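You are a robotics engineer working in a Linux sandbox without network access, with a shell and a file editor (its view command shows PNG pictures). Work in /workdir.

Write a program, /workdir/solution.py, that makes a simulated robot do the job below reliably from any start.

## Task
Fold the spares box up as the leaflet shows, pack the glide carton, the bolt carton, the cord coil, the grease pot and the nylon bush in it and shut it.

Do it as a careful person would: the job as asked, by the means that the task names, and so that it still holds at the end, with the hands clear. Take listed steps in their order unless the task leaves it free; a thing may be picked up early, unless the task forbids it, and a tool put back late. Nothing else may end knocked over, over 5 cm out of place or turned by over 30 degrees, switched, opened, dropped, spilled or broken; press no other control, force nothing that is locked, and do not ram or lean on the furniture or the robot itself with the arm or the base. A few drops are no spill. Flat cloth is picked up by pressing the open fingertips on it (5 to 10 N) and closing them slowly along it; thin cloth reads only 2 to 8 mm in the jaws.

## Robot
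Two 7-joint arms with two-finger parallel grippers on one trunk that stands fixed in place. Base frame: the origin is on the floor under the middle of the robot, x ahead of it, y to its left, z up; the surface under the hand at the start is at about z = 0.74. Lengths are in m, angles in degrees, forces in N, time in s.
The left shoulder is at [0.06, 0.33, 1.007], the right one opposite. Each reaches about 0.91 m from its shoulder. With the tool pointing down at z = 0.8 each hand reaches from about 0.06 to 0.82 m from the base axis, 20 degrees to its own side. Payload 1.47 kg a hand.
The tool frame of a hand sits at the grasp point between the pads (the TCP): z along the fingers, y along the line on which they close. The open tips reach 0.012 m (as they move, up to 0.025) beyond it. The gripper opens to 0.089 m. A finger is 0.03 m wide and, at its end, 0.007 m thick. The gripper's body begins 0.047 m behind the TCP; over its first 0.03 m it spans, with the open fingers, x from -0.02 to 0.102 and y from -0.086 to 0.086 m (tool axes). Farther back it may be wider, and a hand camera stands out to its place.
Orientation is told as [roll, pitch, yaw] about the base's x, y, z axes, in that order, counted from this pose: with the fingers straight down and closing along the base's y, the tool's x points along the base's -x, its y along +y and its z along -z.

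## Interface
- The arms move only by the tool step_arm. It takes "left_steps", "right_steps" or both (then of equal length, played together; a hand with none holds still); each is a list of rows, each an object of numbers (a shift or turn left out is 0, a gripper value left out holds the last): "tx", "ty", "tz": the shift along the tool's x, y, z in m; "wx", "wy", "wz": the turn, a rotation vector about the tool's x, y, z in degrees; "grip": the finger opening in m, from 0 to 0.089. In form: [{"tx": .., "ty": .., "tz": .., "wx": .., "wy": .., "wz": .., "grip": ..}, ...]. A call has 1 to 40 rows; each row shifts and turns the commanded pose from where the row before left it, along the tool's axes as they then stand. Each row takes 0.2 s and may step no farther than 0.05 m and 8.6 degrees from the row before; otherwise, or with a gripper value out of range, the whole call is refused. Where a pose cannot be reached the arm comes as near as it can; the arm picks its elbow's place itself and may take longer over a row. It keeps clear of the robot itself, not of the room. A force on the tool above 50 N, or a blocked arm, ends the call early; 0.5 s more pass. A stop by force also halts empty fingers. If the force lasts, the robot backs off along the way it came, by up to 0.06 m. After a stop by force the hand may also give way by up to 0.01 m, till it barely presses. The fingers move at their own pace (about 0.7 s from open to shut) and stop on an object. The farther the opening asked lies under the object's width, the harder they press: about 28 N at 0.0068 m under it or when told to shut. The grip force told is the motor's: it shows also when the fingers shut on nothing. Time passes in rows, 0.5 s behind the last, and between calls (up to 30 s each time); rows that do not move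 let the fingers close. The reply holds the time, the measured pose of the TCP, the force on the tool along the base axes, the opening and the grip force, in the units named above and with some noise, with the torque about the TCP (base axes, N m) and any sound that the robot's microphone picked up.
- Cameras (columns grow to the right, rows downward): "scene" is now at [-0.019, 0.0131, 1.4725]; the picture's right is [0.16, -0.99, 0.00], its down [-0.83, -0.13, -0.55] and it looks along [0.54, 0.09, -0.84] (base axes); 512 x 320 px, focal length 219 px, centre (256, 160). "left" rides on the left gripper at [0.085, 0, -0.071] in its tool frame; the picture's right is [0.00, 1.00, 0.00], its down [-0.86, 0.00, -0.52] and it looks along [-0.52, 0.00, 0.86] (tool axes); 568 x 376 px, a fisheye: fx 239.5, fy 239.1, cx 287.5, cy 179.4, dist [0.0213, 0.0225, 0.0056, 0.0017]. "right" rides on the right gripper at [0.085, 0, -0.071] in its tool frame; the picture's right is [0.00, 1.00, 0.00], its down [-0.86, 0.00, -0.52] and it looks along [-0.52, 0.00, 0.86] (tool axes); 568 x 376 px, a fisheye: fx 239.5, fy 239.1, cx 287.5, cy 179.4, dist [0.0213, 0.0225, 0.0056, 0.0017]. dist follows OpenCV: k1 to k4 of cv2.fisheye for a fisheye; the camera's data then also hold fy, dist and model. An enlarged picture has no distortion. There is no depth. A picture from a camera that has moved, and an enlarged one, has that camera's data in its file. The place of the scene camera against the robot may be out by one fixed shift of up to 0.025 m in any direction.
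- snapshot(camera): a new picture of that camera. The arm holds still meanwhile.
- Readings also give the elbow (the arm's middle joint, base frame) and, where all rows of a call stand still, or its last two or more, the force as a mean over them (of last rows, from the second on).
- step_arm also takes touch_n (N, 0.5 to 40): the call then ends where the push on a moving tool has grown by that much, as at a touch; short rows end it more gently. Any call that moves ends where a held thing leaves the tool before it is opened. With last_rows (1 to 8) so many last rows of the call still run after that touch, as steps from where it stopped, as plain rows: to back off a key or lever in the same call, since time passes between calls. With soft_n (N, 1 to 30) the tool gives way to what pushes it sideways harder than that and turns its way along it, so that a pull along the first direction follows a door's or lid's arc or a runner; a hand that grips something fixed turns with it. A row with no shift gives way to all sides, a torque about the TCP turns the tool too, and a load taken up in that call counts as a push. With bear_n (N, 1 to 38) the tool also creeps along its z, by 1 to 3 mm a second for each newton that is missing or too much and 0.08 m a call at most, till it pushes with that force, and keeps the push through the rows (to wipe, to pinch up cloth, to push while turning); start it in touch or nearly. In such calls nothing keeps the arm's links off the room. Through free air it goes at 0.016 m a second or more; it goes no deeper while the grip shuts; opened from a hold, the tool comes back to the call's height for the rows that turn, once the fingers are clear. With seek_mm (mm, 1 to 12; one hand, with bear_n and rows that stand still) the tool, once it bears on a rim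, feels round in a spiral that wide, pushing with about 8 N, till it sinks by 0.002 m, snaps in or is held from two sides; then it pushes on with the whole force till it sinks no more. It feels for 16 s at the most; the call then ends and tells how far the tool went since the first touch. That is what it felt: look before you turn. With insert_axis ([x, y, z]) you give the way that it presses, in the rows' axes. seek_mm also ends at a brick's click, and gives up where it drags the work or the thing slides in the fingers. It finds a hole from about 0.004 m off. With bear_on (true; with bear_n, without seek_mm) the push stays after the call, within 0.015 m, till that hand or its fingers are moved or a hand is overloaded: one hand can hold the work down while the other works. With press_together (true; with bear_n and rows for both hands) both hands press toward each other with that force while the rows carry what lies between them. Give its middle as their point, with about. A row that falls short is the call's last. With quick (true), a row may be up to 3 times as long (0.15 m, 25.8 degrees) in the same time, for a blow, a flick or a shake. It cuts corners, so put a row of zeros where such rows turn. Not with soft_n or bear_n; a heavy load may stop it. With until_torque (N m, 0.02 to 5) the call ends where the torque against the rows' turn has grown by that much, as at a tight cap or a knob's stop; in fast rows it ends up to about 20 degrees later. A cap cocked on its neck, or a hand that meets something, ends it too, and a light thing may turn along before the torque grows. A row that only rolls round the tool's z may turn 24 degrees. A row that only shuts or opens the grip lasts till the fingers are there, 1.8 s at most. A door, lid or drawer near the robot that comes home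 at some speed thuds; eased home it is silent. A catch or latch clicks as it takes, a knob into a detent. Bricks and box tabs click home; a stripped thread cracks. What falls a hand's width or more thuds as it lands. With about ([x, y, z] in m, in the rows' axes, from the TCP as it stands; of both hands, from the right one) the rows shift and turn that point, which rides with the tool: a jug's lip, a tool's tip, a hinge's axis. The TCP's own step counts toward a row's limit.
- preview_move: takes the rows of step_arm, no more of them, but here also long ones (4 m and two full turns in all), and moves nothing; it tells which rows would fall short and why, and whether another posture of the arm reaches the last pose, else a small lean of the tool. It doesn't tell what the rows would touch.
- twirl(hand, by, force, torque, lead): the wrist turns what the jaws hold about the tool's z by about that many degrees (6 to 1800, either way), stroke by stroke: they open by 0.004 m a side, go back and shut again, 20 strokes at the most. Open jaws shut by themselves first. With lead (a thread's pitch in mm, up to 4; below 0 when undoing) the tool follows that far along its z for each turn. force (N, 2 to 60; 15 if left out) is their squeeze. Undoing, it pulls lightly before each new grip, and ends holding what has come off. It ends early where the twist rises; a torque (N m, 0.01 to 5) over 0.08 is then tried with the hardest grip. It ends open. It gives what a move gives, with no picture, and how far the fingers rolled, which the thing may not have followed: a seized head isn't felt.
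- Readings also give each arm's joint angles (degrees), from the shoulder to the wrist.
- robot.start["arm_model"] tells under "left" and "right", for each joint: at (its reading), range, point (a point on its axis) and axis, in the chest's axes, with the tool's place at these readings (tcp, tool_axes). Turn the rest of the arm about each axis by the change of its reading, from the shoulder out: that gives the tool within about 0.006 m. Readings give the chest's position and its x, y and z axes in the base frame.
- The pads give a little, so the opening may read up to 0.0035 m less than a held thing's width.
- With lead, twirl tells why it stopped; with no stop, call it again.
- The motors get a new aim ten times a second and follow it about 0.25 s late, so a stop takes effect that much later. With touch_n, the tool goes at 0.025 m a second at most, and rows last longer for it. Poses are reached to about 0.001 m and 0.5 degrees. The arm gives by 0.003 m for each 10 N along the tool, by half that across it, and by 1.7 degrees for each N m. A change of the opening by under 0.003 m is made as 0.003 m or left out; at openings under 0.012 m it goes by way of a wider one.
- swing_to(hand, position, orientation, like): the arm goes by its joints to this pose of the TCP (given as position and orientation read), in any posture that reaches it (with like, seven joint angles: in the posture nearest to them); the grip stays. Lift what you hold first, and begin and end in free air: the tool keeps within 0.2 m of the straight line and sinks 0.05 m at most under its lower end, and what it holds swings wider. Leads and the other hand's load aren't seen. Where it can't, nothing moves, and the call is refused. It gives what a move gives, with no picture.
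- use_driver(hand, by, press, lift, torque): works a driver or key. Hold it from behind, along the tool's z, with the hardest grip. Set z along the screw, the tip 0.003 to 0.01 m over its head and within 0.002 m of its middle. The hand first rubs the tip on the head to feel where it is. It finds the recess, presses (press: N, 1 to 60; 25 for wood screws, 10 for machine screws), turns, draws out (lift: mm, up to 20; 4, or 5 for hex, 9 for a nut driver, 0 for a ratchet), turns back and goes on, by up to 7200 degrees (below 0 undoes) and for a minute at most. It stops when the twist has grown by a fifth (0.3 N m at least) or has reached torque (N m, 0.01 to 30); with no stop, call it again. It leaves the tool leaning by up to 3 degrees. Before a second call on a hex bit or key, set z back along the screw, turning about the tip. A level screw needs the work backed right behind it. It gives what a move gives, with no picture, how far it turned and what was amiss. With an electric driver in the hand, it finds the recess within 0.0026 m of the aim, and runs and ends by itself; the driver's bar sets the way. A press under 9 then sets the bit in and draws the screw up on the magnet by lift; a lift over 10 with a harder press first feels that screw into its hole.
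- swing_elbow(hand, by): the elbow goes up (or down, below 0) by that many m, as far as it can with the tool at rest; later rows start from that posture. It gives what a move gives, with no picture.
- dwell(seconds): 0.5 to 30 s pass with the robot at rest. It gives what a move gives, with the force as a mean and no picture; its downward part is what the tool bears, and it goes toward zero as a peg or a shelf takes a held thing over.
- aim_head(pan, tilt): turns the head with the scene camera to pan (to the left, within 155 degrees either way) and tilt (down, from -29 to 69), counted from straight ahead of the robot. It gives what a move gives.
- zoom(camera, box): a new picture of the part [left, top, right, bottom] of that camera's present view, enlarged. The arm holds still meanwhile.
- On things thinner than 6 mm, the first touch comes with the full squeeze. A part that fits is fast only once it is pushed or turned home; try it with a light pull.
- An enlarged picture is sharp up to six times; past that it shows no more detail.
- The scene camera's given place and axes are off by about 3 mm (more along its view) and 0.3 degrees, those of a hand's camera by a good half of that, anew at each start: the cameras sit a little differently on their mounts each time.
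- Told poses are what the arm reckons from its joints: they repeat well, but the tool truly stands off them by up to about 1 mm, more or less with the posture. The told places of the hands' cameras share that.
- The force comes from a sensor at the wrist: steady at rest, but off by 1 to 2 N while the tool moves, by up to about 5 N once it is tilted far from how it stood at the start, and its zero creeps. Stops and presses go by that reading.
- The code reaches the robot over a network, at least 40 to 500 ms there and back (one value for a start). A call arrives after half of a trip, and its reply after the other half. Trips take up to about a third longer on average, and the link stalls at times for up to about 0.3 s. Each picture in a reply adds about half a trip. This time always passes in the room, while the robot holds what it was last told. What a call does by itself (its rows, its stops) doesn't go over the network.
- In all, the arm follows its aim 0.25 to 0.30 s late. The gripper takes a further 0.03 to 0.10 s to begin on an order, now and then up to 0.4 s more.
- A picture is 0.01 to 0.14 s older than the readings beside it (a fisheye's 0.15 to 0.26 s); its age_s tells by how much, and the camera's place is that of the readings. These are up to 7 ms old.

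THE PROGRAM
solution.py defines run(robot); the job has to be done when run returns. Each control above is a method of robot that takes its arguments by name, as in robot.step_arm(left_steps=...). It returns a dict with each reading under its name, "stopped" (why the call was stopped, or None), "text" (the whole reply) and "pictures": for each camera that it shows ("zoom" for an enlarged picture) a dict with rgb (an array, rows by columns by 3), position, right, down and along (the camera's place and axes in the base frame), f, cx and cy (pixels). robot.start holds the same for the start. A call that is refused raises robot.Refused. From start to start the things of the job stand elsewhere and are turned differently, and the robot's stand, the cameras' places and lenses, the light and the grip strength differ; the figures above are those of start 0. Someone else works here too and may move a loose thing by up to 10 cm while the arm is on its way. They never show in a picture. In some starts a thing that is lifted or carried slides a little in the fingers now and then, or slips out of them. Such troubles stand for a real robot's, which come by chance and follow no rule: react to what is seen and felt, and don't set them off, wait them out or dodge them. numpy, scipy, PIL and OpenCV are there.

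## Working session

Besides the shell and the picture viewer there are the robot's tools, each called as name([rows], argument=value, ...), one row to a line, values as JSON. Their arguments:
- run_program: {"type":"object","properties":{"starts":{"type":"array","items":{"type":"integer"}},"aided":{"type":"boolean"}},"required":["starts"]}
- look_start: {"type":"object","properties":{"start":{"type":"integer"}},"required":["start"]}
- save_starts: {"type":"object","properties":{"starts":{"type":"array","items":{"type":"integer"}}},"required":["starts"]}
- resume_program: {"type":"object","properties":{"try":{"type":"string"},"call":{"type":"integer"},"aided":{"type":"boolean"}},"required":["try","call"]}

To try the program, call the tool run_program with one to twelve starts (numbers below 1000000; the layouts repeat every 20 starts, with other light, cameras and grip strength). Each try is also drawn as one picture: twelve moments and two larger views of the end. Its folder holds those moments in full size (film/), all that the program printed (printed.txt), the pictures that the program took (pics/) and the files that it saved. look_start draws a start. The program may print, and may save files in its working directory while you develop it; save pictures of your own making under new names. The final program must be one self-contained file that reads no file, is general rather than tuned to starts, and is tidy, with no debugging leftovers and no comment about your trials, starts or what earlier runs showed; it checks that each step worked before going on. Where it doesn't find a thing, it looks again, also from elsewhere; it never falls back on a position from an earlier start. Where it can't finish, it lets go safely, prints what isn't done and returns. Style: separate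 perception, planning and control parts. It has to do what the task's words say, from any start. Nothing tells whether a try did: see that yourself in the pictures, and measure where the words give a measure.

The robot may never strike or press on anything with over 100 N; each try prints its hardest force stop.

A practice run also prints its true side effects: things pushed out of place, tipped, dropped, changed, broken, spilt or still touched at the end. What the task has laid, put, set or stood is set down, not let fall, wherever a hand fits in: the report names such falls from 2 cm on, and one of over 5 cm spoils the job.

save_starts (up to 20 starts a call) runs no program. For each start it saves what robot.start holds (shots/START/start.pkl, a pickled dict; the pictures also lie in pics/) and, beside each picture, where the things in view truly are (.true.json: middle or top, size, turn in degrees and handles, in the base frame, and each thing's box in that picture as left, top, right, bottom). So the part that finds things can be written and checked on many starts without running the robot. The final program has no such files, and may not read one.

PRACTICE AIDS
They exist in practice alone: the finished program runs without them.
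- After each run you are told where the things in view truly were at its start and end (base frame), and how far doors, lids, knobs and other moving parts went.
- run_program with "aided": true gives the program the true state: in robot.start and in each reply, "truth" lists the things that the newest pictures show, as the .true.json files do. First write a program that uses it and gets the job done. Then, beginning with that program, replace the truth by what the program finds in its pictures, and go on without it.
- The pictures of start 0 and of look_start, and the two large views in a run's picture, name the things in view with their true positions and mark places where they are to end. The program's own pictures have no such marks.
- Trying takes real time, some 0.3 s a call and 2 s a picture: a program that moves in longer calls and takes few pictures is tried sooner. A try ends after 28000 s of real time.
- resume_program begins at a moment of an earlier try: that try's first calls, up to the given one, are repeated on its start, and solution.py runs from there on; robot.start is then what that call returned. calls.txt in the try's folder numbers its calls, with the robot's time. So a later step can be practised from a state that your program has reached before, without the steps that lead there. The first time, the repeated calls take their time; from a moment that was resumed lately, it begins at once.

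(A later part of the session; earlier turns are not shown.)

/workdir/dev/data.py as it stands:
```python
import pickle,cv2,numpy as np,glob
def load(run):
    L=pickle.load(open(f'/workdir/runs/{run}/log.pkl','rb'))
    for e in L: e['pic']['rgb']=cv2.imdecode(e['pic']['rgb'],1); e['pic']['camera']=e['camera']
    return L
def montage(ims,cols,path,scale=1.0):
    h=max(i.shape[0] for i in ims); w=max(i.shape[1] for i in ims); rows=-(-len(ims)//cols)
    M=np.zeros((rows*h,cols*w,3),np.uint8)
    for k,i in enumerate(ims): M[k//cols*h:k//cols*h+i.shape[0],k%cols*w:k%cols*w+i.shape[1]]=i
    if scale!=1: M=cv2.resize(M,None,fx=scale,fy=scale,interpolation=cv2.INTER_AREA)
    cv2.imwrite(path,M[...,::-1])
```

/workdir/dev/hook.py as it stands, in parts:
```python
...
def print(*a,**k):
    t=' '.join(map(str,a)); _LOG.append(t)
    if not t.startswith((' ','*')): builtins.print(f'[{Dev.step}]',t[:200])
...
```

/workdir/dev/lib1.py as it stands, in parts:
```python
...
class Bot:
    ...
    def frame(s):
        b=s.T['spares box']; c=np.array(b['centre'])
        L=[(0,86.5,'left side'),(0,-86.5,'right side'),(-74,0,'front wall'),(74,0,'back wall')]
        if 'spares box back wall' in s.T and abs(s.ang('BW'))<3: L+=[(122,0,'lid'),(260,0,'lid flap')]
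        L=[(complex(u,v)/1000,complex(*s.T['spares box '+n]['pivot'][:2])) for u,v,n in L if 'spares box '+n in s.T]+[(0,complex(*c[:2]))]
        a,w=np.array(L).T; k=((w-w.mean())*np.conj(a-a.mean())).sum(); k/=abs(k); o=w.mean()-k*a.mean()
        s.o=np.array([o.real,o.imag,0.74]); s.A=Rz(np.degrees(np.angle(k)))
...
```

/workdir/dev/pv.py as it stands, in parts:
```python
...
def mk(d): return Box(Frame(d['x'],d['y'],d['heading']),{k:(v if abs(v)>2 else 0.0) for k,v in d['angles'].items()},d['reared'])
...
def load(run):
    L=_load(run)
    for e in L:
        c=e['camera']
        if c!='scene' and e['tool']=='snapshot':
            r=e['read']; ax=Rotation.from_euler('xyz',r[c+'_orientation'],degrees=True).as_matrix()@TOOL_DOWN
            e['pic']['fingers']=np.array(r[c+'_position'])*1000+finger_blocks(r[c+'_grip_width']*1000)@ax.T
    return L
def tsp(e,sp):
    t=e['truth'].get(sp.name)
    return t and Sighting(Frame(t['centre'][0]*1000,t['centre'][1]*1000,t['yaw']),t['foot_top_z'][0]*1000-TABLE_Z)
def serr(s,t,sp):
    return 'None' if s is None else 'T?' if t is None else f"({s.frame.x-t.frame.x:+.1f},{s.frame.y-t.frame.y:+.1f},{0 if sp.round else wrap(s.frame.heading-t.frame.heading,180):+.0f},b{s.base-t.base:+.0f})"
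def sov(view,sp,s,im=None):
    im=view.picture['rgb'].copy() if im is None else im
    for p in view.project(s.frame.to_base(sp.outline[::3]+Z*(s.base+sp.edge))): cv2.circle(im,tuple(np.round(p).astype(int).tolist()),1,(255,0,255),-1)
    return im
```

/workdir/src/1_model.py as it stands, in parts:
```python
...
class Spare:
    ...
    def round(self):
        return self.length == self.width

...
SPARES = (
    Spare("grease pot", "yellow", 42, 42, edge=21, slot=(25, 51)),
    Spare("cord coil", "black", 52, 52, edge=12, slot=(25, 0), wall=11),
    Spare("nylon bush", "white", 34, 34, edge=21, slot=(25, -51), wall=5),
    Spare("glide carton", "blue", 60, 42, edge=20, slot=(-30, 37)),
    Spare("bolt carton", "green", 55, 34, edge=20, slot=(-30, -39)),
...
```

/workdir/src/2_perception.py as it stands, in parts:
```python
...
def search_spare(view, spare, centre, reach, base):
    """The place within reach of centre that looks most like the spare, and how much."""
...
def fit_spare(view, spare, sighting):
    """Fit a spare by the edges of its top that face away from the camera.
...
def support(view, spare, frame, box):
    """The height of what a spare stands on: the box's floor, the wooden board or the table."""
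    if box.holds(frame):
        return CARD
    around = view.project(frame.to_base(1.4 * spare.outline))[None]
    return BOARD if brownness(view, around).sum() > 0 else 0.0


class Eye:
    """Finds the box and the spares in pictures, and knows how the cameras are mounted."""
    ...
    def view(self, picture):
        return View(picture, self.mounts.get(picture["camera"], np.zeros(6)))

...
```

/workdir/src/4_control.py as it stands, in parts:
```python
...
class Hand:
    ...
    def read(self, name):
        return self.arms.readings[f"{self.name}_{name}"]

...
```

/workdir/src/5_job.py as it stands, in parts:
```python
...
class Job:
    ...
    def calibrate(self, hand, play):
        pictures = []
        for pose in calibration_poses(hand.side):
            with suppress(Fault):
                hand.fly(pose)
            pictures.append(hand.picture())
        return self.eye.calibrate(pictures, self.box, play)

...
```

run_program(starts=[8,5,11,1,2,10], aided=true)

```text
start 8: the program ran to its end; ended at 1316 s after 598 calls; force stops 0; side effects: none; picture: runs/051_start8/film.png
truly, at the start (base frame, m): spares box middle [0.452, 0.189, 0.741], turned -102.0 degrees; glide carton middle [0.491, -0.051, 0.759], turned -88.0 degrees; spares box inside top [0.453, 0.189, 0.743], turned -102.0 degrees; bolt carton middle [0.494, -0.144, 0.759], turned -88.0 degrees; cord coil middle [0.577, -0.093, 0.758], turned -88.0 degrees; grease pot middle [0.406, -0.054, 0.759], turned -88.0 degrees; nylon bush middle [0.409, -0.144, 0.759], turned -88.0 degrees; spares box left back ear middle [0.57, 0.277, 0.741], turned to 0.0 degrees (shut 90.0, open 0.0); spares board middle [0.492, -0.096, 0.744], turned -88.0 degrees;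 spares box left side middle [0.474, 0.298, 0.741], turned to 0.0 degrees (shut 90.0, open 0.0); spares box left lid wing middle [0.662, 0.248, 0.741], turned to 0.0 degrees (shut 90.0, open 0.0); spares box back wall middle [0.548, 0.169, 0.741], turned to -0.0 degrees (shut 90.0, open 0.0); spares box lid middle [0.639, 0.15, 0.741], turned to -0.0 degrees (shut 90.0, open 0.0); spares box left front ear middle [0.376, 0.318, 0.741], turned to -0.0 degrees (shut 90.0, open 0.0); spares box lid flap middle [0.726, 0.132, 0.741], turned to 0.0 degrees (shut 90.0, open 0.0); spares box front wall middle [0.356, 0.209, 0.741], turned to -0.0 degrees (shut 90.0, open 0.0)
truly, at the end (base frame, m): spares box middle [0.419, 0.184, 0.741], turned -90.0 degrees; glide carton middle [0.39, 0.222, 0.753], turned -90.0 degrees; spares box inside top [0.42, 0.184, 0.743], turned -90.0 degrees; bolt carton middle [0.494, -0.144, 0.759], turned -88.0 degrees; cord coil middle [0.444, 0.188, 0.752], turned -85.0 degrees; grease pot middle [0.444, 0.235, 0.753], turned -88.0 degrees; nylon bush middle [0.445, 0.135, 0.753], turned -88.0 degrees; spares board middle [0.492, -0.096, 0.744], turned -88.0 degrees; spares box right side middle [0.419, 0.098, 0.766], turned to 91.1 degrees (shut 90.0, open 0.0); spares box left side middle [0.419, 0.271, 0.766], turned to 89.2 degrees (shut 90.0, open 0.0); spares box right lid wing middle [0.572, 0.103, 0.833], turned to 93.4 degrees (shut 90.0, open 0.0); spares box left lid wing middle [0.572, 0.265, 0.833], turned to 94.0 degrees (shut 90.0, open 0.0); spares box left back ear middle [0.486, 0.244, 0.766], turned to 96.1 degrees (shut 90.0, open 0.0); spares box right back ear middle [0.488, 0.125, 0.765], turned to 93.2 degrees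 (shut 90.0, open 0.0); spares box left front ear middle [0.348, 0.242, 0.766], turned to 89.6 degrees (shut 90.0, open 0.0); spares box wall top middle [0.348, 0.184, 0.79], turned to 89.4 degrees (shut 90.0, open 0.0)
truly, parts that move: spares box left back ear turns from 90 (shut) to 0 (open) degrees: 0 at the start, 0 to 165.4 on the way, 96.1 at the end; spares box left side turns from 90 (shut) to 0 (open) degrees: 0 at the start, 0 to 131 on the way, 89.2 at the end; spares box left lid wing turns from 90 (shut) to 0 (open) degrees: 0 at the start, 0 to 157.4 on the way, 94 at the end; spares box back wall turns from 90 (shut) to 0 (open) degrees: -0 at the start, -1.1 to 90.7 on the way, 40.5 at the end; spares box lid turns from 90 (shut) to 0 (open) degrees: -0 at the start, -0.2 to 4.3 on the way, 0 at the end; spares box left front ear turns from 90 (shut) to 0 (open) degrees: -0 at the start, -0 to 158.8 on the way, 89.6 at the end; spares box lid flap turns from 90 (shut) to 0 (open) degrees: 0 at the start, 0 to 101 on the way, 57.5 at the end; spares box front wall turns from 90 (shut) to 0 (open) degrees: -0 at the start, -0 to 90.8 on the way, 89.4 at the end
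[pack the spares] Trying again: something is in the way of the cord coil.
[pack the spares] Trying again: something is in the way of the cord coil.
[pack the spares] Trying again: something is in the way of the cord coil.
[pack the spares] Trying again: something is in the way of the cord coil.
[pack the spares] Trying again: something is in the way of the cord coil.
[pack the spares] Trying again: something is in the way of the cord coil.
[pack the spares] Trying again: something is in the way of the cord coil.
[pack the spares] Trying again: something is in the way of the cord coil.
[pack the spares] Trying again: the cord coil is not where it was.
[pack the spares] Stopped: the glide carton could not be packed.
[pack the spares] Not done: pack the spares; shut the lid.
[pack the spares] robot time 1315.6 calls 598 pics 111 real 1925

start 5: the program ran to its end; ended at 1172 s after 476 calls; force stops 0; side effects: none; picture: runs/051_start5/film.png
truly, at the start (base frame, m): spares box middle [0.538, 0.222, 0.741], turned -77.0 degrees; glide carton middle [0.475, -0.053, 0.759], turned -95.0 degrees; spares box inside top [0.54, 0.223, 0.743], turned -77.0 degrees; bolt carton middle [0.467, -0.146, 0.759], turned -95.0 degrees; cord coil middle [0.556, -0.105, 0.758], turned -95.0 degrees; grease pot middle [0.39, -0.046, 0.759], turned -95.0 degrees; nylon bush middle [0.383, -0.136, 0.759], turned -95.0 degrees; spares box wall top middle [0.416, 0.194, 0.741], turned to -0.0 degrees (shut 90.0, open 0.0); spares box front wall middle [0.442, 0.2, 0.741], turned to -0.0 degrees (shut 90.0, open 0.0); spares box inner wall middle [0.389, 0.188, 0.741], turned to 0.0 degrees (shut 90.0, open 0.0); spares box right front ear middle [0.465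, 0.092, 0.741], turned to -0.0 degrees (shut 90.0, open 0.0); spares box left front ear middle [0.416, 0.308, 0.741], turned to -0.0 degrees (shut 90.0, open 0.0); spares box right side middle [0.563, 0.114, 0.741], turned to 0.0 degrees (shut 90.0, open 0.0); spares board middle [0.471, -0.098, 0.744], turned -95.0 degrees; spares box left side middle [0.514, 0.33, 0.741], turned to 0.0 degrees (shut 90.0, open 0.0); spares box back wall middle [0.634, 0.244, 0.741], turned to -0.0 degrees (shut 90.0, open 0.0)
truly, at the end (base frame, m): spares box middle [0.42, 0.182, 0.741], turned -90.0 degrees; glide carton middle [0.475, -0.053, 0.759], turned -95.0 degrees; spares box inside top [0.422, 0.182, 0.743], turned -90.0 degrees; bolt carton middle [0.467, -0.146, 0.759], turned -95.0 degrees; cord coil middle [0.445, 0.186, 0.752], turned -95.0 degrees; grease pot middle [0.444, 0.233, 0.753], turned -95.0 degrees; nylon bush middle [0.404, -0.088, 0.759], turned -93.0 degrees; spares board middle [0.471, -0.098, 0.744], turned -95.0 degrees; spares box right side middle [0.42, 0.096, 0.766], turned to 91.0 degrees (shut 90.0, open 0.0); spares box left side middle [0.42, 0.269, 0.766], turned to 89.1 degrees (shut 90.0, open 0.0); spares box right lid wing middle [0.574, 0.101, 0.834], turned to 92.6 degrees (shut 90.0, open 0.0); spares box left lid wing middle [0.573, 0.263, 0.834], turned to 95.3 degrees (shut 90.0, open 0.0); spares box right back ear middle [0.488, 0.123, 0.765], turned to 97.0 degrees (shut 90.0, open 0.0); spares box left back ear middle [0.488, 0.242, 0.766], turned to 96.5 degrees (shut 90.0, open 0.0); spares box left front ear middle [0.349, 0.239, 0.766], turned to 89.6 degrees (shut 90.0, open 0.0); spares box wall top middle [0.349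, 0.182, 0.79], turned to 89.3 degrees (shut 90.0, open 0.0)
truly, parts that move: spares box wall top turns from 90 (shut) to 0 (open) degrees: -0 at the start, -0 to 96.1 on the way, 89.3 at the end; spares box front wall turns from 90 (shut) to 0 (open) degrees: -0 at the start, -0 to 90.9 on the way, 89.4 at the end; spares box inner wall turns from 90 (shut) to 0 (open) degrees: 0 at the start, 0 to 108.4 on the way, 89.9 at the end; spares box right front ear turns from 90 (shut) to 0 (open) degrees: -0 at the start, -0 to 160.4 on the way, 89.6 at the end; spares box left front ear turns from 90 (shut) to 0 (open) degrees: -0 at the start, -0 to 162.8 on the way, 89.6 at the end; spares box right side turns from 90 (shut) to 0 (open) degrees: 0 at the start, 0 to 130.7 on the way, 91 at the end; spares box left side turns from 90 (shut) to 0 (open) degrees: 0 at the start, 0 to 132.5 on the way, 89.1 at the end; spares box back wall turns from 90 (shut) to 0 (open) degrees: -0 at the start, -1.1 to 44.2 on the way, 40.6 at the end
[pack the spares] Trying again: the nylon bush is not where it was.
[pack the spares] Trying again: the nylon bush is not where it was.
[pack the spares] Trying again: the nylon bush is not where it was.
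[pack the spares] Trying again: the nylon bush is not where it was.
[pack the spares] Trying again: the nylon bush is not where it was.
[pack the spares] Trying again: the nylon bush is not where it was.
[pack the spares] Trying again: the nylon bush is not where it was.
[pack the spares] Trying again: the nylon bush is not where it was.
[pack the spares] Trying again: the nylon bush is not where it was.
[pack the spares] Trying again: the nylon bush is not where it was.
[pack the spares] Trying again: the nylon bush is not where it was.
[pack the spares] Stopped: the nylon bush could not be packed.
[pack the spares] Not done: pack the spares; shut the lid.
[pack the spares] robot time 1172.4 calls 476 pics 95 real 1655

start 11: the program ran to its end; ended at 1085 s after 460 calls; force stops 0; side effects: none; picture: runs/051_start11/film.png
truly, at the start (base frame, m): spares box middle [0.561, 0.212, 0.741], turned -92.0 degrees; glide carton middle [0.474, -0.06, 0.759], turned -86.0 degrees; spares box inside top [0.563, 0.212, 0.743], turned -92.0 degrees; bolt carton middle [0.481, -0.153, 0.759], turned -86.0 degrees; cord coil middle [0.562, -0.098, 0.758], turned -86.0 degrees; grease pot middle [0.389, -0.066, 0.759], turned -86.0 degrees; nylon bush middle [0.396, -0.156, 0.759], turned -86.0 degrees; spares box inner wall middle [0.408, 0.217, 0.741], turned to 0.0 degrees (shut 90.0, open 0.0); spares box wall top middle [0.435, 0.216, 0.741], turned to -0.0 degrees (shut 90.0, open 0.0); spares box front wall middle [0.463, 0.215, 0.741], turned to -0.0 degrees (shut 90.0, open 0.0); spares board middle [0.477, -0.105, 0.744], turned -86.0 degrees; spares box left front ear middle [0.465, 0.326, 0.741], turned to -0.0 degrees (shut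 90.0, open 0.0); spares box right front ear middle [0.457, 0.105, 0.741], turned to -0.0 degrees (shut 90.0, open 0.0); spares box left side middle [0.565, 0.322, 0.741], turned to 0.0 degrees (shut 90.0, open 0.0); spares box right side middle [0.557, 0.101, 0.741], turned to 0.0 degrees (shut 90.0, open 0.0); spares box back wall middle [0.659, 0.208, 0.741], turned to -0.0 degrees (shut 90.0, open 0.0)
truly, at the end (base frame, m): spares box middle [0.42, 0.184, 0.741], turned -90.0 degrees; glide carton middle [0.474, -0.06, 0.759], turned -86.0 degrees; spares box inside top [0.422, 0.184, 0.743], turned -90.0 degrees; bolt carton middle [0.481, -0.153, 0.759], turned -86.0 degrees; cord coil middle [0.562, -0.098, 0.758], turned -86.0 degrees; grease pot middle [0.389, -0.066, 0.759], turned -86.0 degrees; nylon bush middle [0.396, -0.156, 0.759], turned -86.0 degrees; spares board middle [0.477, -0.105, 0.744], turned -86.0 degrees; spares box right side middle [0.42, 0.098, 0.766], turned to 91.1 degrees (shut 90.0, open 0.0); spares box left side middle [0.42, 0.27, 0.766], turned to 89.1 degrees (shut 90.0, open 0.0); spares box right lid wing middle [0.574, 0.103, 0.833], turned to 95.3 degrees (shut 90.0, open 0.0); spares box left lid wing middle [0.574, 0.264, 0.833], turned to 94.8 degrees (shut 90.0, open 0.0); spares box right back ear middle [0.488, 0.124, 0.765], turned to 95.9 degrees (shut 90.0, open 0.0); spares box left back ear middle [0.489, 0.244, 0.766], turned to 95.3 degrees (shut 90.0, open 0.0); spares box left front ear middle [0.349, 0.241, 0.766], turned to 89.6 degrees (shut 90.0, open 0.0); spares box wall top middle [0.349, 0.184, 0.79], turned to 89.1 degrees (shut 90.0, open 0.0)
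truly, parts that move: spares box inner wall turns from 90 (shut) to 0 (open) degrees: 0 at the start, 0 to 108.3 on the way, 90 at the end; spares box wall top turns from 90 (shut) to 0 (open) degrees: -0 at the start, -0 to 96.6 on the way, 89.1 at the end; spares box front wall turns from 90 (shut) to 0 (open) degrees: -0 at the start, -0 to 90.9 on the way, 89.4 at the end; spares box left front ear turns from 90 (shut) to 0 (open) degrees: -0 at the start, -0 to 159.4 on the way, 89.6 at the end; spares box right front ear turns from 90 (shut) to 0 (open) degrees: -0 at the start, -0 to 162 on the way, 89.6 at the end; spares box left side turns from 90 (shut) to 0 (open) degrees: 0 at the start, 0 to 132.9 on the way, 89.1 at the end; spares box right side turns from 90 (shut) to 0 (open) degrees: 0 at the start, 0 to 130.7 on the way, 91.1 at the end; spares box back wall turns from 90 (shut) to 0 (open) degrees: -0 at the start, -1.1 to 44.1 on the way, 40.4 at the end
[pack the spares] Trying again: the grease pot is not where it was.
[pack the spares] Trying again: the grease pot is not where it was.
[pack the spares] Trying again: the grease pot is not where it was.
[pack the spares] Trying again: the grease pot is not where it was.
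[pack the spares] Trying again: the grease pot is not where it was.
[pack the spares] Trying again: the grease pot is not where it was.
[pack the spares] Trying again: the grease pot is not where it was.
[pack the spares] Trying again: the grease pot is not where it was.
[pack the spares] Trying again: the grease pot is not where it was.
[pack the spares] Trying again: the grease pot is not where it was.
[pack the spares] Trying again: the grease pot is not where it was.
[pack the spares] Trying again: the grease pot is not where it was.
[pack the spares] Trying again: the grease pot is not where it was.
[pack the spares] Stopped: the grease pot could not be packed.
[pack the spares] Not done: pack the spares; shut the lid.
[pack the spares] robot time 1084.6 calls 460 pics 95 real 1528

start 1: the program ran to its end; ended at 1068 s after 432 calls; force stops 0; side effects: none; picture: runs/051_start1/film.png
truly, at the start (base frame, m): spares box middle [0.47, 0.198, 0.741], turned -77.0 degrees; glide carton middle [0.499, -0.052, 0.759], turned -95.0 degrees; spares box inside top [0.472, 0.199, 0.743], turned -77.0 degrees; bolt carton middle [0.491, -0.144, 0.759], turned -95.0 degrees; cord coil middle [0.58, -0.105, 0.758], turned -95.0 degrees; grease pot middle [0.415, -0.044, 0.759], turned -95.0 degrees; nylon bush middle [0.406, -0.133, 0.759], turned -95.0 degrees; spares box back wall middle [0.566, 0.221, 0.741], turned to -0.0 degrees (shut 90.0, open 0.0); spares box left side middle [0.445, 0.306, 0.741], turned to 0.0 degrees (shut 90.0, open 0.0); spares box left back ear middle [0.54, 0.328, 0.741], turned to 0.0 degrees (shut 90.0, open 0.0); spares box front wall middle [0.375, 0.176, 0.741], turned to -0.0 degrees (shut 90.0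, open 0.0); spares box right side middle [0.496, 0.091, 0.741], turned to 0.0 degrees (shut 90.0, open 0.0); spares box wall top middle [0.348, 0.169, 0.741], turned to -0.0 degrees (shut 90.0, open 0.0); spares box left front ear middle [0.348, 0.283, 0.741], turned to -0.0 degrees (shut 90.0, open 0.0); spares box right back ear middle [0.591, 0.114, 0.741], turned to 0.0 degrees (shut 90.0, open 0.0); spares box lid middle [0.656, 0.243, 0.741], turned to 0.0 degrees (shut 90.0, open 0.0)
truly, at the end (base frame, m): spares box middle [0.417, 0.182, 0.741], turned -89.0 degrees; spares box inside top [0.419, 0.182, 0.743], turned -89.0 degrees; spares board middle [0.495, -0.097, 0.744], turned -95.0 degrees; spares box left lid wing middle [0.419, 0.263, 0.773], turned to 94.9 degrees (shut 90.0, open 0.0); spares box right lid wing middle [0.421, 0.101, 0.773], turned to 93.1 degrees (shut 90.0, open 0.0); spares box left side middle [0.416, 0.269, 0.766], turned to 89.1 degrees (shut 90.0, open 0.0); spares box right side middle [0.418, 0.096, 0.766], turned to 90.9 degrees (shut 90.0, open 0.0); spares box lid middle [0.424, 0.182, 0.791], turned to 91.1 degrees (shut 90.0, open 0.0); spares box wall top middle [0.346, 0.181, 0.79], turned to 89.0 degrees (shut 90.0, open 0.0); spares box lid flap middle [0.354, 0.181, 0.773], turned to 88.4 degrees (shut 90.0, open 0.0); spares box inner wall middle [0.35, 0.181, 0.766], turned to 90.2 degrees (shut 90.0, open 0.0); spares box front wall middle [0.342, 0.181, 0.766], turned to 89.4 degrees (shut 90.0, open 0.0); spares box back wall middle [0.492, 0.183, 0.766], turned to 87.5 degrees (shut 90.0, open 0.0); cloth tub middle [0.739, 0.624, 0.78], turned -90.0 degrees
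truly, parts that move: spares box back wall turns from 90 (shut) to 0 (open) degrees: -0 at the start, -1.1 to 90.7 on the way, 87.5 at the end; spares box left side turns from 90 (shut) to 0 (open) degrees: 0 at the start, 0 to 133.1 on the way, 89.1 at the end; spares box left back ear turns from 90 (shut) to 0 (open) degrees: 0 at the start, 0 to 163.1 on the way, 91.8 at the end; spares box front wall turns from 90 (shut) to 0 (open) degrees: -0 at the start, -0.1 to 90.9 on the way, 89.4 at the end; spares box right side turns from 90 (shut) to 0 (open) degrees: 0 at the start, 0 to 128.9 on the way, 90.9 at the end; spares box wall top turns from 90 (shut) to 0 (open) degrees: -0 at the start, -0 to 97.2 on the way, 89 at the end; spares box left front ear turns from 90 (shut) to 0 (open) degrees: -0 at the start, -0 to 158.5 on the way, 89.6 at the end; spares box right back ear turns from 90 (shut) to 0 (open) degrees: 0 at the start, 0 to 165.1 on the way, 92.7 at the end
[pack the spares] Trying again: the bolt carton is not where it was.
[shut the lid] The box is folded, packed and shut.
[shut the lid] robot time 1067.5 calls 432 pics 63 real 1601

start 2: the program ran to its end; ended at 1179 s after 515 calls; force stops 0; side effects: none; picture: runs/051_start2/film.png
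truly, at the start (base frame, m): spares box middle [0.48, 0.196, 0.741], turned -101.0 degrees; glide carton middle [0.487, -0.05, 0.759], turned -84.0 degrees; spares box inside top [0.482, 0.196, 0.743], turned -101.0 degrees; bolt carton middle [0.497, -0.143, 0.759], turned -84.0 degrees; cord coil middle [0.576, -0.086, 0.758], turned -84.0 degrees; grease pot middle [0.402, -0.06, 0.759], turned -84.0 degrees; nylon bush middle [0.412, -0.149, 0.759], turned -84.0 degrees; spares box front wall middle [0.384, 0.215, 0.741], turned to -0.0 degrees (shut 90.0, open 0.0); spares box wall top middle [0.357, 0.221, 0.741], turned to -0.0 degrees (shut 90.0, open 0.0); spares box right front ear middle [0.361, 0.107, 0.741], turned to -0.0 degrees (shut 90.0, open 0.0); spares box right side middle [0.459, 0.088, 0.741], turned to 0.0 degrees (shut 90.0, open 0.0); spares box inner wall middle [0.331, 0.226, 0.741], turned to 0.0 degrees (shut 90.0, open 0.0); spares board middle [0.491, -0.095, 0.744], turned -84.0 degrees; spares box left front ear middle [0.404, 0.324, 0.741], turned to -0.0 degrees (shut 90.0, open 0.0); spares box left side middle [0.502, 0.305, 0.741], turned to 0.0 degrees (shut 90.0, open 0.0); spares box back wall middle [0.577, 0.177, 0.741], turned to -0.0 degrees (shut 90.0, open 0.0)
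truly, at the end (base frame, m): spares box middle [0.419, 0.183, 0.741], turned -90.0 degrees; spares box inside top [0.42, 0.183, 0.743], turned -90.0 degrees; spares board middle [0.491, -0.095, 0.744], turned -84.0 degrees; spares box left lid wing middle [0.422, 0.263, 0.773], turned to 94.7 degrees (shut 90.0, open 0.0); spares box right lid wing middle [0.422, 0.101, 0.773], turned to 93.1 degrees (shut 90.0, open 0.0); spares box left side middle [0.419, 0.269, 0.766], turned to 89.1 degrees (shut 90.0, open 0.0); spares box right side middle [0.419, 0.096, 0.766], turned to 90.9 degrees (shut 90.0, open 0.0); spares box lid middle [0.425, 0.183, 0.791], turned to 90.9 degrees (shut 90.0, open 0.0); spares box wall top middle [0.348, 0.182, 0.79], turned to 89.1 degrees (shut 90.0, open 0.0); spares box lid flap middle [0.356, 0.182, 0.773], turned to 88.6 degrees (shut 90.0, open 0.0); spares box inner wall middle [0.351, 0.182, 0.766], turned to 90.0 degrees (shut 90.0, open 0.0); spares box front wall middle [0.344, 0.182, 0.766], turned to 89.4 degrees (shut 90.0, open 0.0); spares box back wall middle [0.494, 0.183, 0.766], turned to 87.8 degrees (shut 90.0, open 0.0); yellow duster middle [0.628, 0.628, 0.765], its own corners [[0.732, 0.667, 0.745], [0.68, 0.583, 0.769], [0.573, 0.566, 0.779], [0.573, 0.695, 0.801]], 21% lying open; cloth tub middle [0.739, 0.624, 0.78], turned -90.0 degrees
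truly, parts that move: spares box front wall turns from 90 (shut) to 0 (open) degrees: -0 at the start, -0 to 90.8 on the way, 89.4 at the end; spares box wall top turns from 90 (shut) to 0 (open) degrees: -0 at the start, -0 to 96.3 on the way, 89.1 at the end; spares box right front ear turns from 90 (shut) to 0 (open) degrees: -0 at the start, -0 to 161.2 on the way, 89.6 at the end; spares box right side turns from 90 (shut) to 0 (open) degrees: 0 at the start, 0 to 128.2 on the way, 90.9 at the end; spares box inner wall turns from 90 (shut) to 0 (open) degrees: 0 at the start, 0 to 107.5 on the way, 90 at the end; spares box left front ear turns from 90 (shut) to 0 (open) degrees: -0 at the start, -0 to 164.4 on the way, 89.6 at the end; spares box left side turns from 90 (shut) to 0 (open) degrees: 0 at the start, 0 to 133.7 on the way, 89.1 at the end; spares box back wall turns from 90 (shut) to 0 (open) degrees: -0 at the start, -1.1 to 90.8 on the way, 87.8 at the end
[pack the spares] Trying again: something is in the way of the cord coil.
[pack the spares] Trying again: something is in the way of the cord coil.
[pack the spares] Trying again: something is in the way of the cord coil.
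[pack the spares] Trying again: the bolt carton is not where it was.
[shut the lid] The box is folded, packed and shut.
[shut the lid] robot time 1179.2 calls 515 pics 84 real 1760

start 10: the program ran to its end; ended at 983 s after 326 calls; force stops 0; side effects: none; picture: runs/051_start10/film.png
truly, at the start (base frame, m): spares box middle [0.514, 0.196, 0.741], turned -92.0 degrees; glide carton middle [0.501, -0.052, 0.759], turned -87.0 degrees; spares box inside top [0.516, 0.196, 0.743], turned -92.0 degrees; bolt carton middle [0.506, -0.145, 0.759], turned -87.0 degrees; cord coil middle [0.589, -0.092, 0.758], turned -87.0 degrees; grease pot middle [0.416, -0.057, 0.759], turned -87.0 degrees; nylon bush middle [0.421, -0.147, 0.759], turned -87.0 degrees; spares box front wall middle [0.416, 0.199, 0.741], turned to -0.0 degrees (shut 90.0, open 0.0); spares box wall top middle [0.389, 0.2, 0.741], turned to -0.0 degrees (shut 90.0, open 0.0); spares box inner wall middle [0.362, 0.201, 0.741], turned to 0.0 degrees (shut 90.0, open 0.0); spares box right front ear middle [0.411, 0.089, 0.741], turned to -0.0 degrees (shut 90.0, open 0.0); spares box left front ear middle [0.418, 0.31, 0.741], turned to -0.0 degrees (shut 90.0, open 0.0); spares board middle [0.504, -0.097, 0.744], turned -87.0 degrees; spares box right side middle [0.511, 0.086, 0.741], turned to 0.0 degrees (shut 90.0, open 0.0); spares box left side middle [0.517, 0.307, 0.741], turned to 0.0 degrees (shut 90.0, open 0.0); spares box back wall middle [0.613, 0.193, 0.741], turned to -0.0 degrees (shut 90.0, open 0.0)
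truly, at the end (base frame, m): spares box middle [0.419, 0.185, 0.741], turned -90.0 degrees; glide carton middle [0.501, -0.052, 0.759], turned -87.0 degrees; spares box inside top [0.421, 0.185, 0.743], turned -90.0 degrees; bolt carton middle [0.506, -0.145, 0.759], turned -87.0 degrees; cord coil middle [0.589, -0.092, 0.758], turned -87.0 degrees; grease pot middle [0.416, -0.057, 0.759], turned -87.0 degrees; nylon bush middle [0.421, -0.147, 0.759], turned -87.0 degrees; spares board middle [0.504, -0.097, 0.744], turned -87.0 degrees; spares box right side middle [0.419, 0.093, 0.765], turned to 78.4 degrees (shut 90.0, open 0.0); spares box left side middle [0.419, 0.276, 0.765], turned to 79.3 degrees (shut 90.0, open 0.0); spares box right back ear middle [0.485, 0.119, 0.77], turned to 100.6 degrees (shut 90.0, open 0.0); spares box right front ear middle [0.351, 0.122, 0.771], turned to 95.1 degrees (shut 90.0, open 0.0); spares box left back ear middle [0.487, 0.249, 0.77], turned to 95.7 degrees (shut 90.0, open 0.0); spares box left front ear middle [0.349, 0.247, 0.771], turned to 91.4 degrees (shut 90.0, open 0.0); spares box inner wall middle [0.3, 0.185, 0.786], turned to 16.4 degrees (shut 90.0, open 0.0); spares box right lid wing middle [0.613, 0.084, 0.742], turned to 0.1 degrees (shut 90.0, open 0.0)
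truly, parts that move: spares box front wall turns from 90 (shut) to 0 (open) degrees: -0 at the start, -0 to 90.9 on the way, 17.6 at the end; spares box wall top turns from 90 (shut) to 0 (open) degrees: -0 at the start, -0 to 122.7 on the way, 61.6 at the end; spares box inner wall turns from 90 (shut) to 0 (open) degrees: 0 at the start, 0 to 39 on the way, 16.4 at the end; spares box right front ear turns from 90 (shut) to 0 (open) degrees: -0 at the start, -0 to 162.1 on the way, 95.1 at the end; spares box left front ear turns from 90 (shut) to 0 (open) degrees: -0 at the start, -0 to 162.6 on the way, 91.4 at the end; spares box right side turns from 90 (shut) to 0 (open) degrees: 0 at the start, 0 to 131.5 on the way, 78.4 at the end; spares box left side turns from 90 (shut) to 0 (open) degrees: 0 at the start, 0 to 133.2 on the way, 79.3 at the end; spares box back wall turns from 90 (shut) to 0 (open) degrees: -0 at the start, -0.1 to 5.6 on the way, 0 at the end
[roll and lock the front wall] Stopped: still not done after 4 tries.
[roll and lock the front wall] Not done: roll and lock the front wall; fold up the back wall; lay the lid on the table; fold the lid flap; fold the left lid wing; fold the right lid wing; set the tray down again; pack the spares; s
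[roll and lock the front wall] robot time 983.0 calls 326 pics 27 real 1476
```

```bash
cd /workdir; for s in 8 2; do echo == $s; sed -n '/pack the spares/,$p' runs/051_start$s/log.txt | grep -v 'truth' | cut -c1-150 | sed -n 1,34p; done; for s in 5 11 1; do echo == $s; sed -n '/pack the spares/,$p' runs/051_start$s/log.txt | grep -B2 -m2 'not where' | cut -c1-150; done
```

```text
== 8
* pack the spares
  see grease pot 20 [ -12.1 -237.8    9. ] err [0.2 0.6 0. ]
  see grease pot 20 [ -12.2 -237.7    9. ] err [0.1 0.8 0. ]
    mv 313 R[ -12.2 -237.8   38.6] F[ 0.  -0.2  0.5] w56.3/0N
    mv 314 R[ -11.6 -237.6   18.1] F[-0.3 -0.1  0.2] w56.3/0N
    mv 315 R[ -11.5 -237.6   17.6] F[-0.4 -0.2  0. ] w41.6/26N
  grip (35,) R[ -11.5 -237.6   17.6] F[-0.4 -0.2  0. ] w41.6/26N
    mv 318 R[24.8 50.1 41.6] F[-0.1  0.3  0. ] w41.6/26N
    mv 321 R[24.7 50.5 10.2] F[0.2 0.3 0.5] w47.9/0N
  grip (48,) R[24.7 50.5 10.2] F[0.2 0.3 0.5] w47.9/0N
    mv 322 R[24.8 50.3 68.4] F[-0.1  0.4  0.5] w47.9/0N
  see grease pot 80 [24.2 49.1  2.8] err [-0.8 -0.5 -0.2]
  see cord coil 20 [ 159.7 -278.     9. ] err [ 0.9 -1.   0. ]
  see cord coil 20 [ 159.  -281.2    9. ] err [ 0.1 -4.2  0. ]
    mv 331 R[ 159.6 -281.5   37.9] F[-0.   0.1 -0.3] w66.1/0N
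    mv 332 R[ 159.9 -281.1   17.6] F[0.2 0.  0.1] w66.1/0N
    mv 333 R[ 159.9 -281.2   17.9] F[ 0.1 -0.4 -0.5] w52.5/27N
  grip (45,) R[ 159.9 -281.2   17.9] F[ 0.1 -0.4 -0.5] w52.5/27N
    mv 336 R[25.2  0.7 42.1] F[ 0.2  0.2 -0.5] w52.5/27N
  STOP 337 stopped in row 7 (right hand): the force on the tool changed by as much as was asked; the commanded pose now lies on the row's line, as far
    mv 340 R[ 159.  -281.2   48.4] F[-0.3  0.3  0.2] w52.5/27N
    mv 343 R[ 159.1 -280.7   14.6] F[-0.4  0.3  0.4] w58.4/0N
  grip (58,) R[ 159.1 -280.7   14.6] F[-0.4  0.3  0.4] w58.4/0N
    mv 344 R[ 158.4 -281.    68.4] F[-0.3  0.2  0.1] w58.4/0N
Trying again: something is in the way of the cord coil.
  [347 871s] (419.1,184.5,-0.0) LS90 RS90 LFE90 RFE90 LBE96 RBE93 FW89 WT90 IW90 BW40 LW96 RW96 FL60 ag0.98
  see grease pot 80 [24.3 49.6  2.8] err [-0.5  0.  -0.2]
  see cord coil 20 [ 157.8 -278.8    9. ] err [-0.3 -1.4  0. ]
  see cord coil 20 [ 157.6 -281.9    9. ] err [-0.5 -4.6  0. ]
    mv 357 R[ 158.8 -282.1   38.5] F[-0.   0.1  0. ] w66.5/0N
    mv 358 R[ 157.8 -281.9   18. ] F[ 0.1 -0.1  0.2] w66.5/0N
    mv 359 R[ 157.8 -282.    17.1] F[-0.   0.3 -0.2] w52.5/27N
  grip (45,) R[ 157.8 -282.    17.1] F[-0.   0.3 -0.2] w52.5/27N
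    mv 362 R[24.9  0.  41.8] F[0.1 0.  0.4] w52.5/26N
== 2
* pack the spares
  see grease pot 20 [ -16.4 -242.     9. ] err [0.  0.1 0. ]
  see grease pot 20 [ -16.4 -242.2    9. ] err [-0. -0.  0.]
    mv 314 R[ -16.  -242.1   37.6] F[-0.4 -0.3  0.4] w56.0/0N
    mv 315 R[ -16.  -242.1   16.4] F[0.1 0.  0.4] w56.0/0N
    mv 316 R[ -16.2 -241.9   17.5] F[ 0.  -0.1 -0.4] w41.6/17N
  grip (35,) R[ -16.2 -241.9   17.5] F[ 0.  -0.1 -0.4] w41.6/17N
    mv 319 R[24.6 50.8 42. ] F[ 0.1 -0.2  0.2] w41.6/16N
    mv 322 R[24.6 50.5  9.3] F[ 0.1 -0.3  0.2] w48.0/0N
  grip (48,) R[24.6 50.5  9.3] F[ 0.1 -0.3  0.2] w48.0/0N
    mv 323 R[24.7 50.6 68.5] F[ 0.1 -0.5  0.1] w48.0/0N
  see grease pot 80 [24.9 49.5  2.8] err [-0.9 -1.7 -0.2]
  see cord coil 20 [ 157.2 -269.6    9. ] err [-0.6 -2.6  0. ]
  see cord coil 20 [ 157.3 -272.     9. ] err [-0.5 -5.   0. ]
    mv 332 R[ 158.3 -272.2   37.7] F[ 0.  -0.2  0. ] w66.0/0N
    mv 333 R[ 157.9 -272.7   17.1] F[ 0.  -0.6  0.2] w66.0/0N
    mv 334 R[ 157.7 -272.4   17.5] F[ 0.4 -0.1  0.2] w52.0/17N
  grip (45,) R[ 157.7 -272.4   17.5] F[ 0.4 -0.1  0.2] w52.0/17N
    mv 337 R[24.6  0.2 41.6] F[ 0.4 -0.2  0. ] w52.0/17N
  STOP 338 stopped in row 7 (right hand): the force on the tool changed by as much as was asked; the commanded pose now lies on the row's line, as far
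    mv 341 R[ 157.5 -272.5   48.5] F[ 0.4 -0.1 -0.2] w52.0/16N
    mv 344 R[ 157.4 -271.8   17.7] F[-0.2 -0.3 -0.1] w58.0/0N
  grip (58,) R[ 157.4 -271.8   17.7] F[-0.2 -0.3 -0.1] w58.0/0N
    mv 345 R[ 157.7 -272.1   68.8] F[ 0.  -0.1 -0.2] w58.0/0N
Trying again: something is in the way of the cord coil.
  [348 873s] (419.9,182.3,-0.4) LS90 RS90 LFE90 RFE90 LBE98 RBE99 FW90 WT90 IW90 BW40 LW95 RW98 FL58 ag0.96
  see grease pot 80 [25.  49.2  2.8] err [-0.7 -1.7 -0.2]
  see cord coil 20 [ 158.2 -267.7    9. ] err [-0.7 -2.4  0. ]
  see cord coil 20 [ 158.5 -269.8    9. ] err [-0.5 -4.6  0. ]
    mv 358 R[ 159.3 -269.5   37.8] F[0. 0. 0.] w66.0/0N
    mv 359 R[ 159.2 -270.3   17.7] F[ 0.  -0.1  0.2] w66.0/0N
    mv 360 R[ 159.3 -269.9   18.2] F[ 0.  -0.4  0.1] w51.6/17N
  grip (45,) R[ 159.3 -269.9   18.2] F[ 0.  -0.4  0.1] w51.6/17N
    mv 363 R[25.6  0.1 41.4] F[-0.   0.1  0.1] w51.6/17N
== 5
  see nylon bush 20 [ -37.5 -317.8    9. ] err [ 0. -0.  0.]
  see nylon bush 20 None err None
Trying again: the nylon bush is not where it was.
--
  see nylon bush 20 [ -16.3 -270.1    9. ] err [ 0.3 -0.2  0. ]
  see nylon bush 20 None err None
Trying again: the nylon bush is not where it was.
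== 11
  see grease pot 20 [ -31.9 -249.4    9. ] err [-1.4  1.1  0. ]
  see grease pot 20 None err None
Trying again: the grease pot is not where it was.
--
  see grease pot 20 [ -31.4 -250.1    9. ] err [-0.7  0.1  0. ]
  see grease pot 20 None err None
Trying again: the grease pot is not where it was.
== 1
  see bolt carton 20 [  71.9 -328.1    9. ] err [-0.4 -1.3  0. ]
  see bolt carton 20 None err None
Trying again: the bolt carton is not where it was.
```

```bash
cd /workdir && cat > dev/t6.py <<'E'
exec(open('/workdir/dev/pv.py').read())
def eye_for(L):
    E=Eye(); C=[e for e in L if e['by']=='calibrate']
    l=[e for e in C if e['camera']=='left']; r=[e for e in C if e['camera']=='right']
    E.calibrate([e['pic'] for e in l],mk(l[0]['guess']),15); E.calibrate([e['pic'] for e in r],mk(r[0]['guess']),1); return E
ims=[]
for s,sp,n in ((5,2,2),(11,0,2),(1,4,2),(2,4,2)):
    L=load(f'051_start{s}'); E=eye_for(L); sp=SPARES[sp]; k=0
    for e in L:
        if e['by']!='take': continue
        t=tsp(e,sp)
        if not t: continue
        tip=np.array(e['read']['right_position'])*1000
        if np.hypot(tip[0]-t.frame.x,tip[1]-t.frame.y)>60 or k>=n: continue
        k+=1; v=E.view(e['pic'])
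        rough,_=search_spare(v,sp,t.frame,20,4.5); b=support(v,sp,rough.frame,mk(e['guess']))
        s1,sc=search_spare(v,sp,rough.frame,10,b); s2,sh=fit_spare(v,sp,s1)
        print(s,e['call'],sp.name,tip.round(),f'{sc:.2f} {sh:.2f}',serr(rough,t,sp),serr(s2,t,sp),np.exp(v.white).round())
        im=sov(v,sp,s2); im[v.clear==0]//=2; ims.append(im[60:330,120:450])
montage(ims,4,'/workdir/dev/m.png')
E
python3 dev/t6.py
```

```text
5 349 nylon bush [ 383. -135.  841.] 0.66 1.00 (+0.0,-2.0,+0,b-4) (+0.0,-0.0,+0,b+0) [189. 175. 160.]
5 351 nylon bush [ 383. -136.  801.] 0.83 0.90 (+2.0,-2.0,+0,b-4) (+0.3,-0.4,+0,b+0) [167. 159. 150.]
11 308 grease pot [389. -66. 838.] 0.86 0.87 (+0.0,+2.0,+0,b-4) (-1.4,+1.1,+0,b+0) [217. 192. 173.]
11 310 grease pot [388. -65. 800.] 0.52 0.37 (+2.0,+6.0,+0,b-4) (-1.4,-0.5,+0,b+0) [216. 192. 172.]
1 378 bolt carton [ 491. -143.  836.] 0.41 0.63 (+2.0,+0.0,+5,b-4) (-0.4,-1.3,+0,b+0) [152. 139. 124.]
1 380 bolt carton [ 490. -146.  797.] 0.30 0.61 (+4.0,+0.0,+5,b-4) (-0.2,-1.8,-0,b+0) [152. 140. 124.]
2 461 bolt carton [ 496. -142.  837.] 0.38 0.59 (+4.0,+0.0,+4,b-4) (+10.2,+1.0,+1,b+0) [215. 194. 178.]
2 463 bolt carton [ 496. -143.  796.] 0.20 0.57 (+12.0,+4.0,+24,b-4) (-0.9,-0.3,-0,b+0) [211. 190. 175.]
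```

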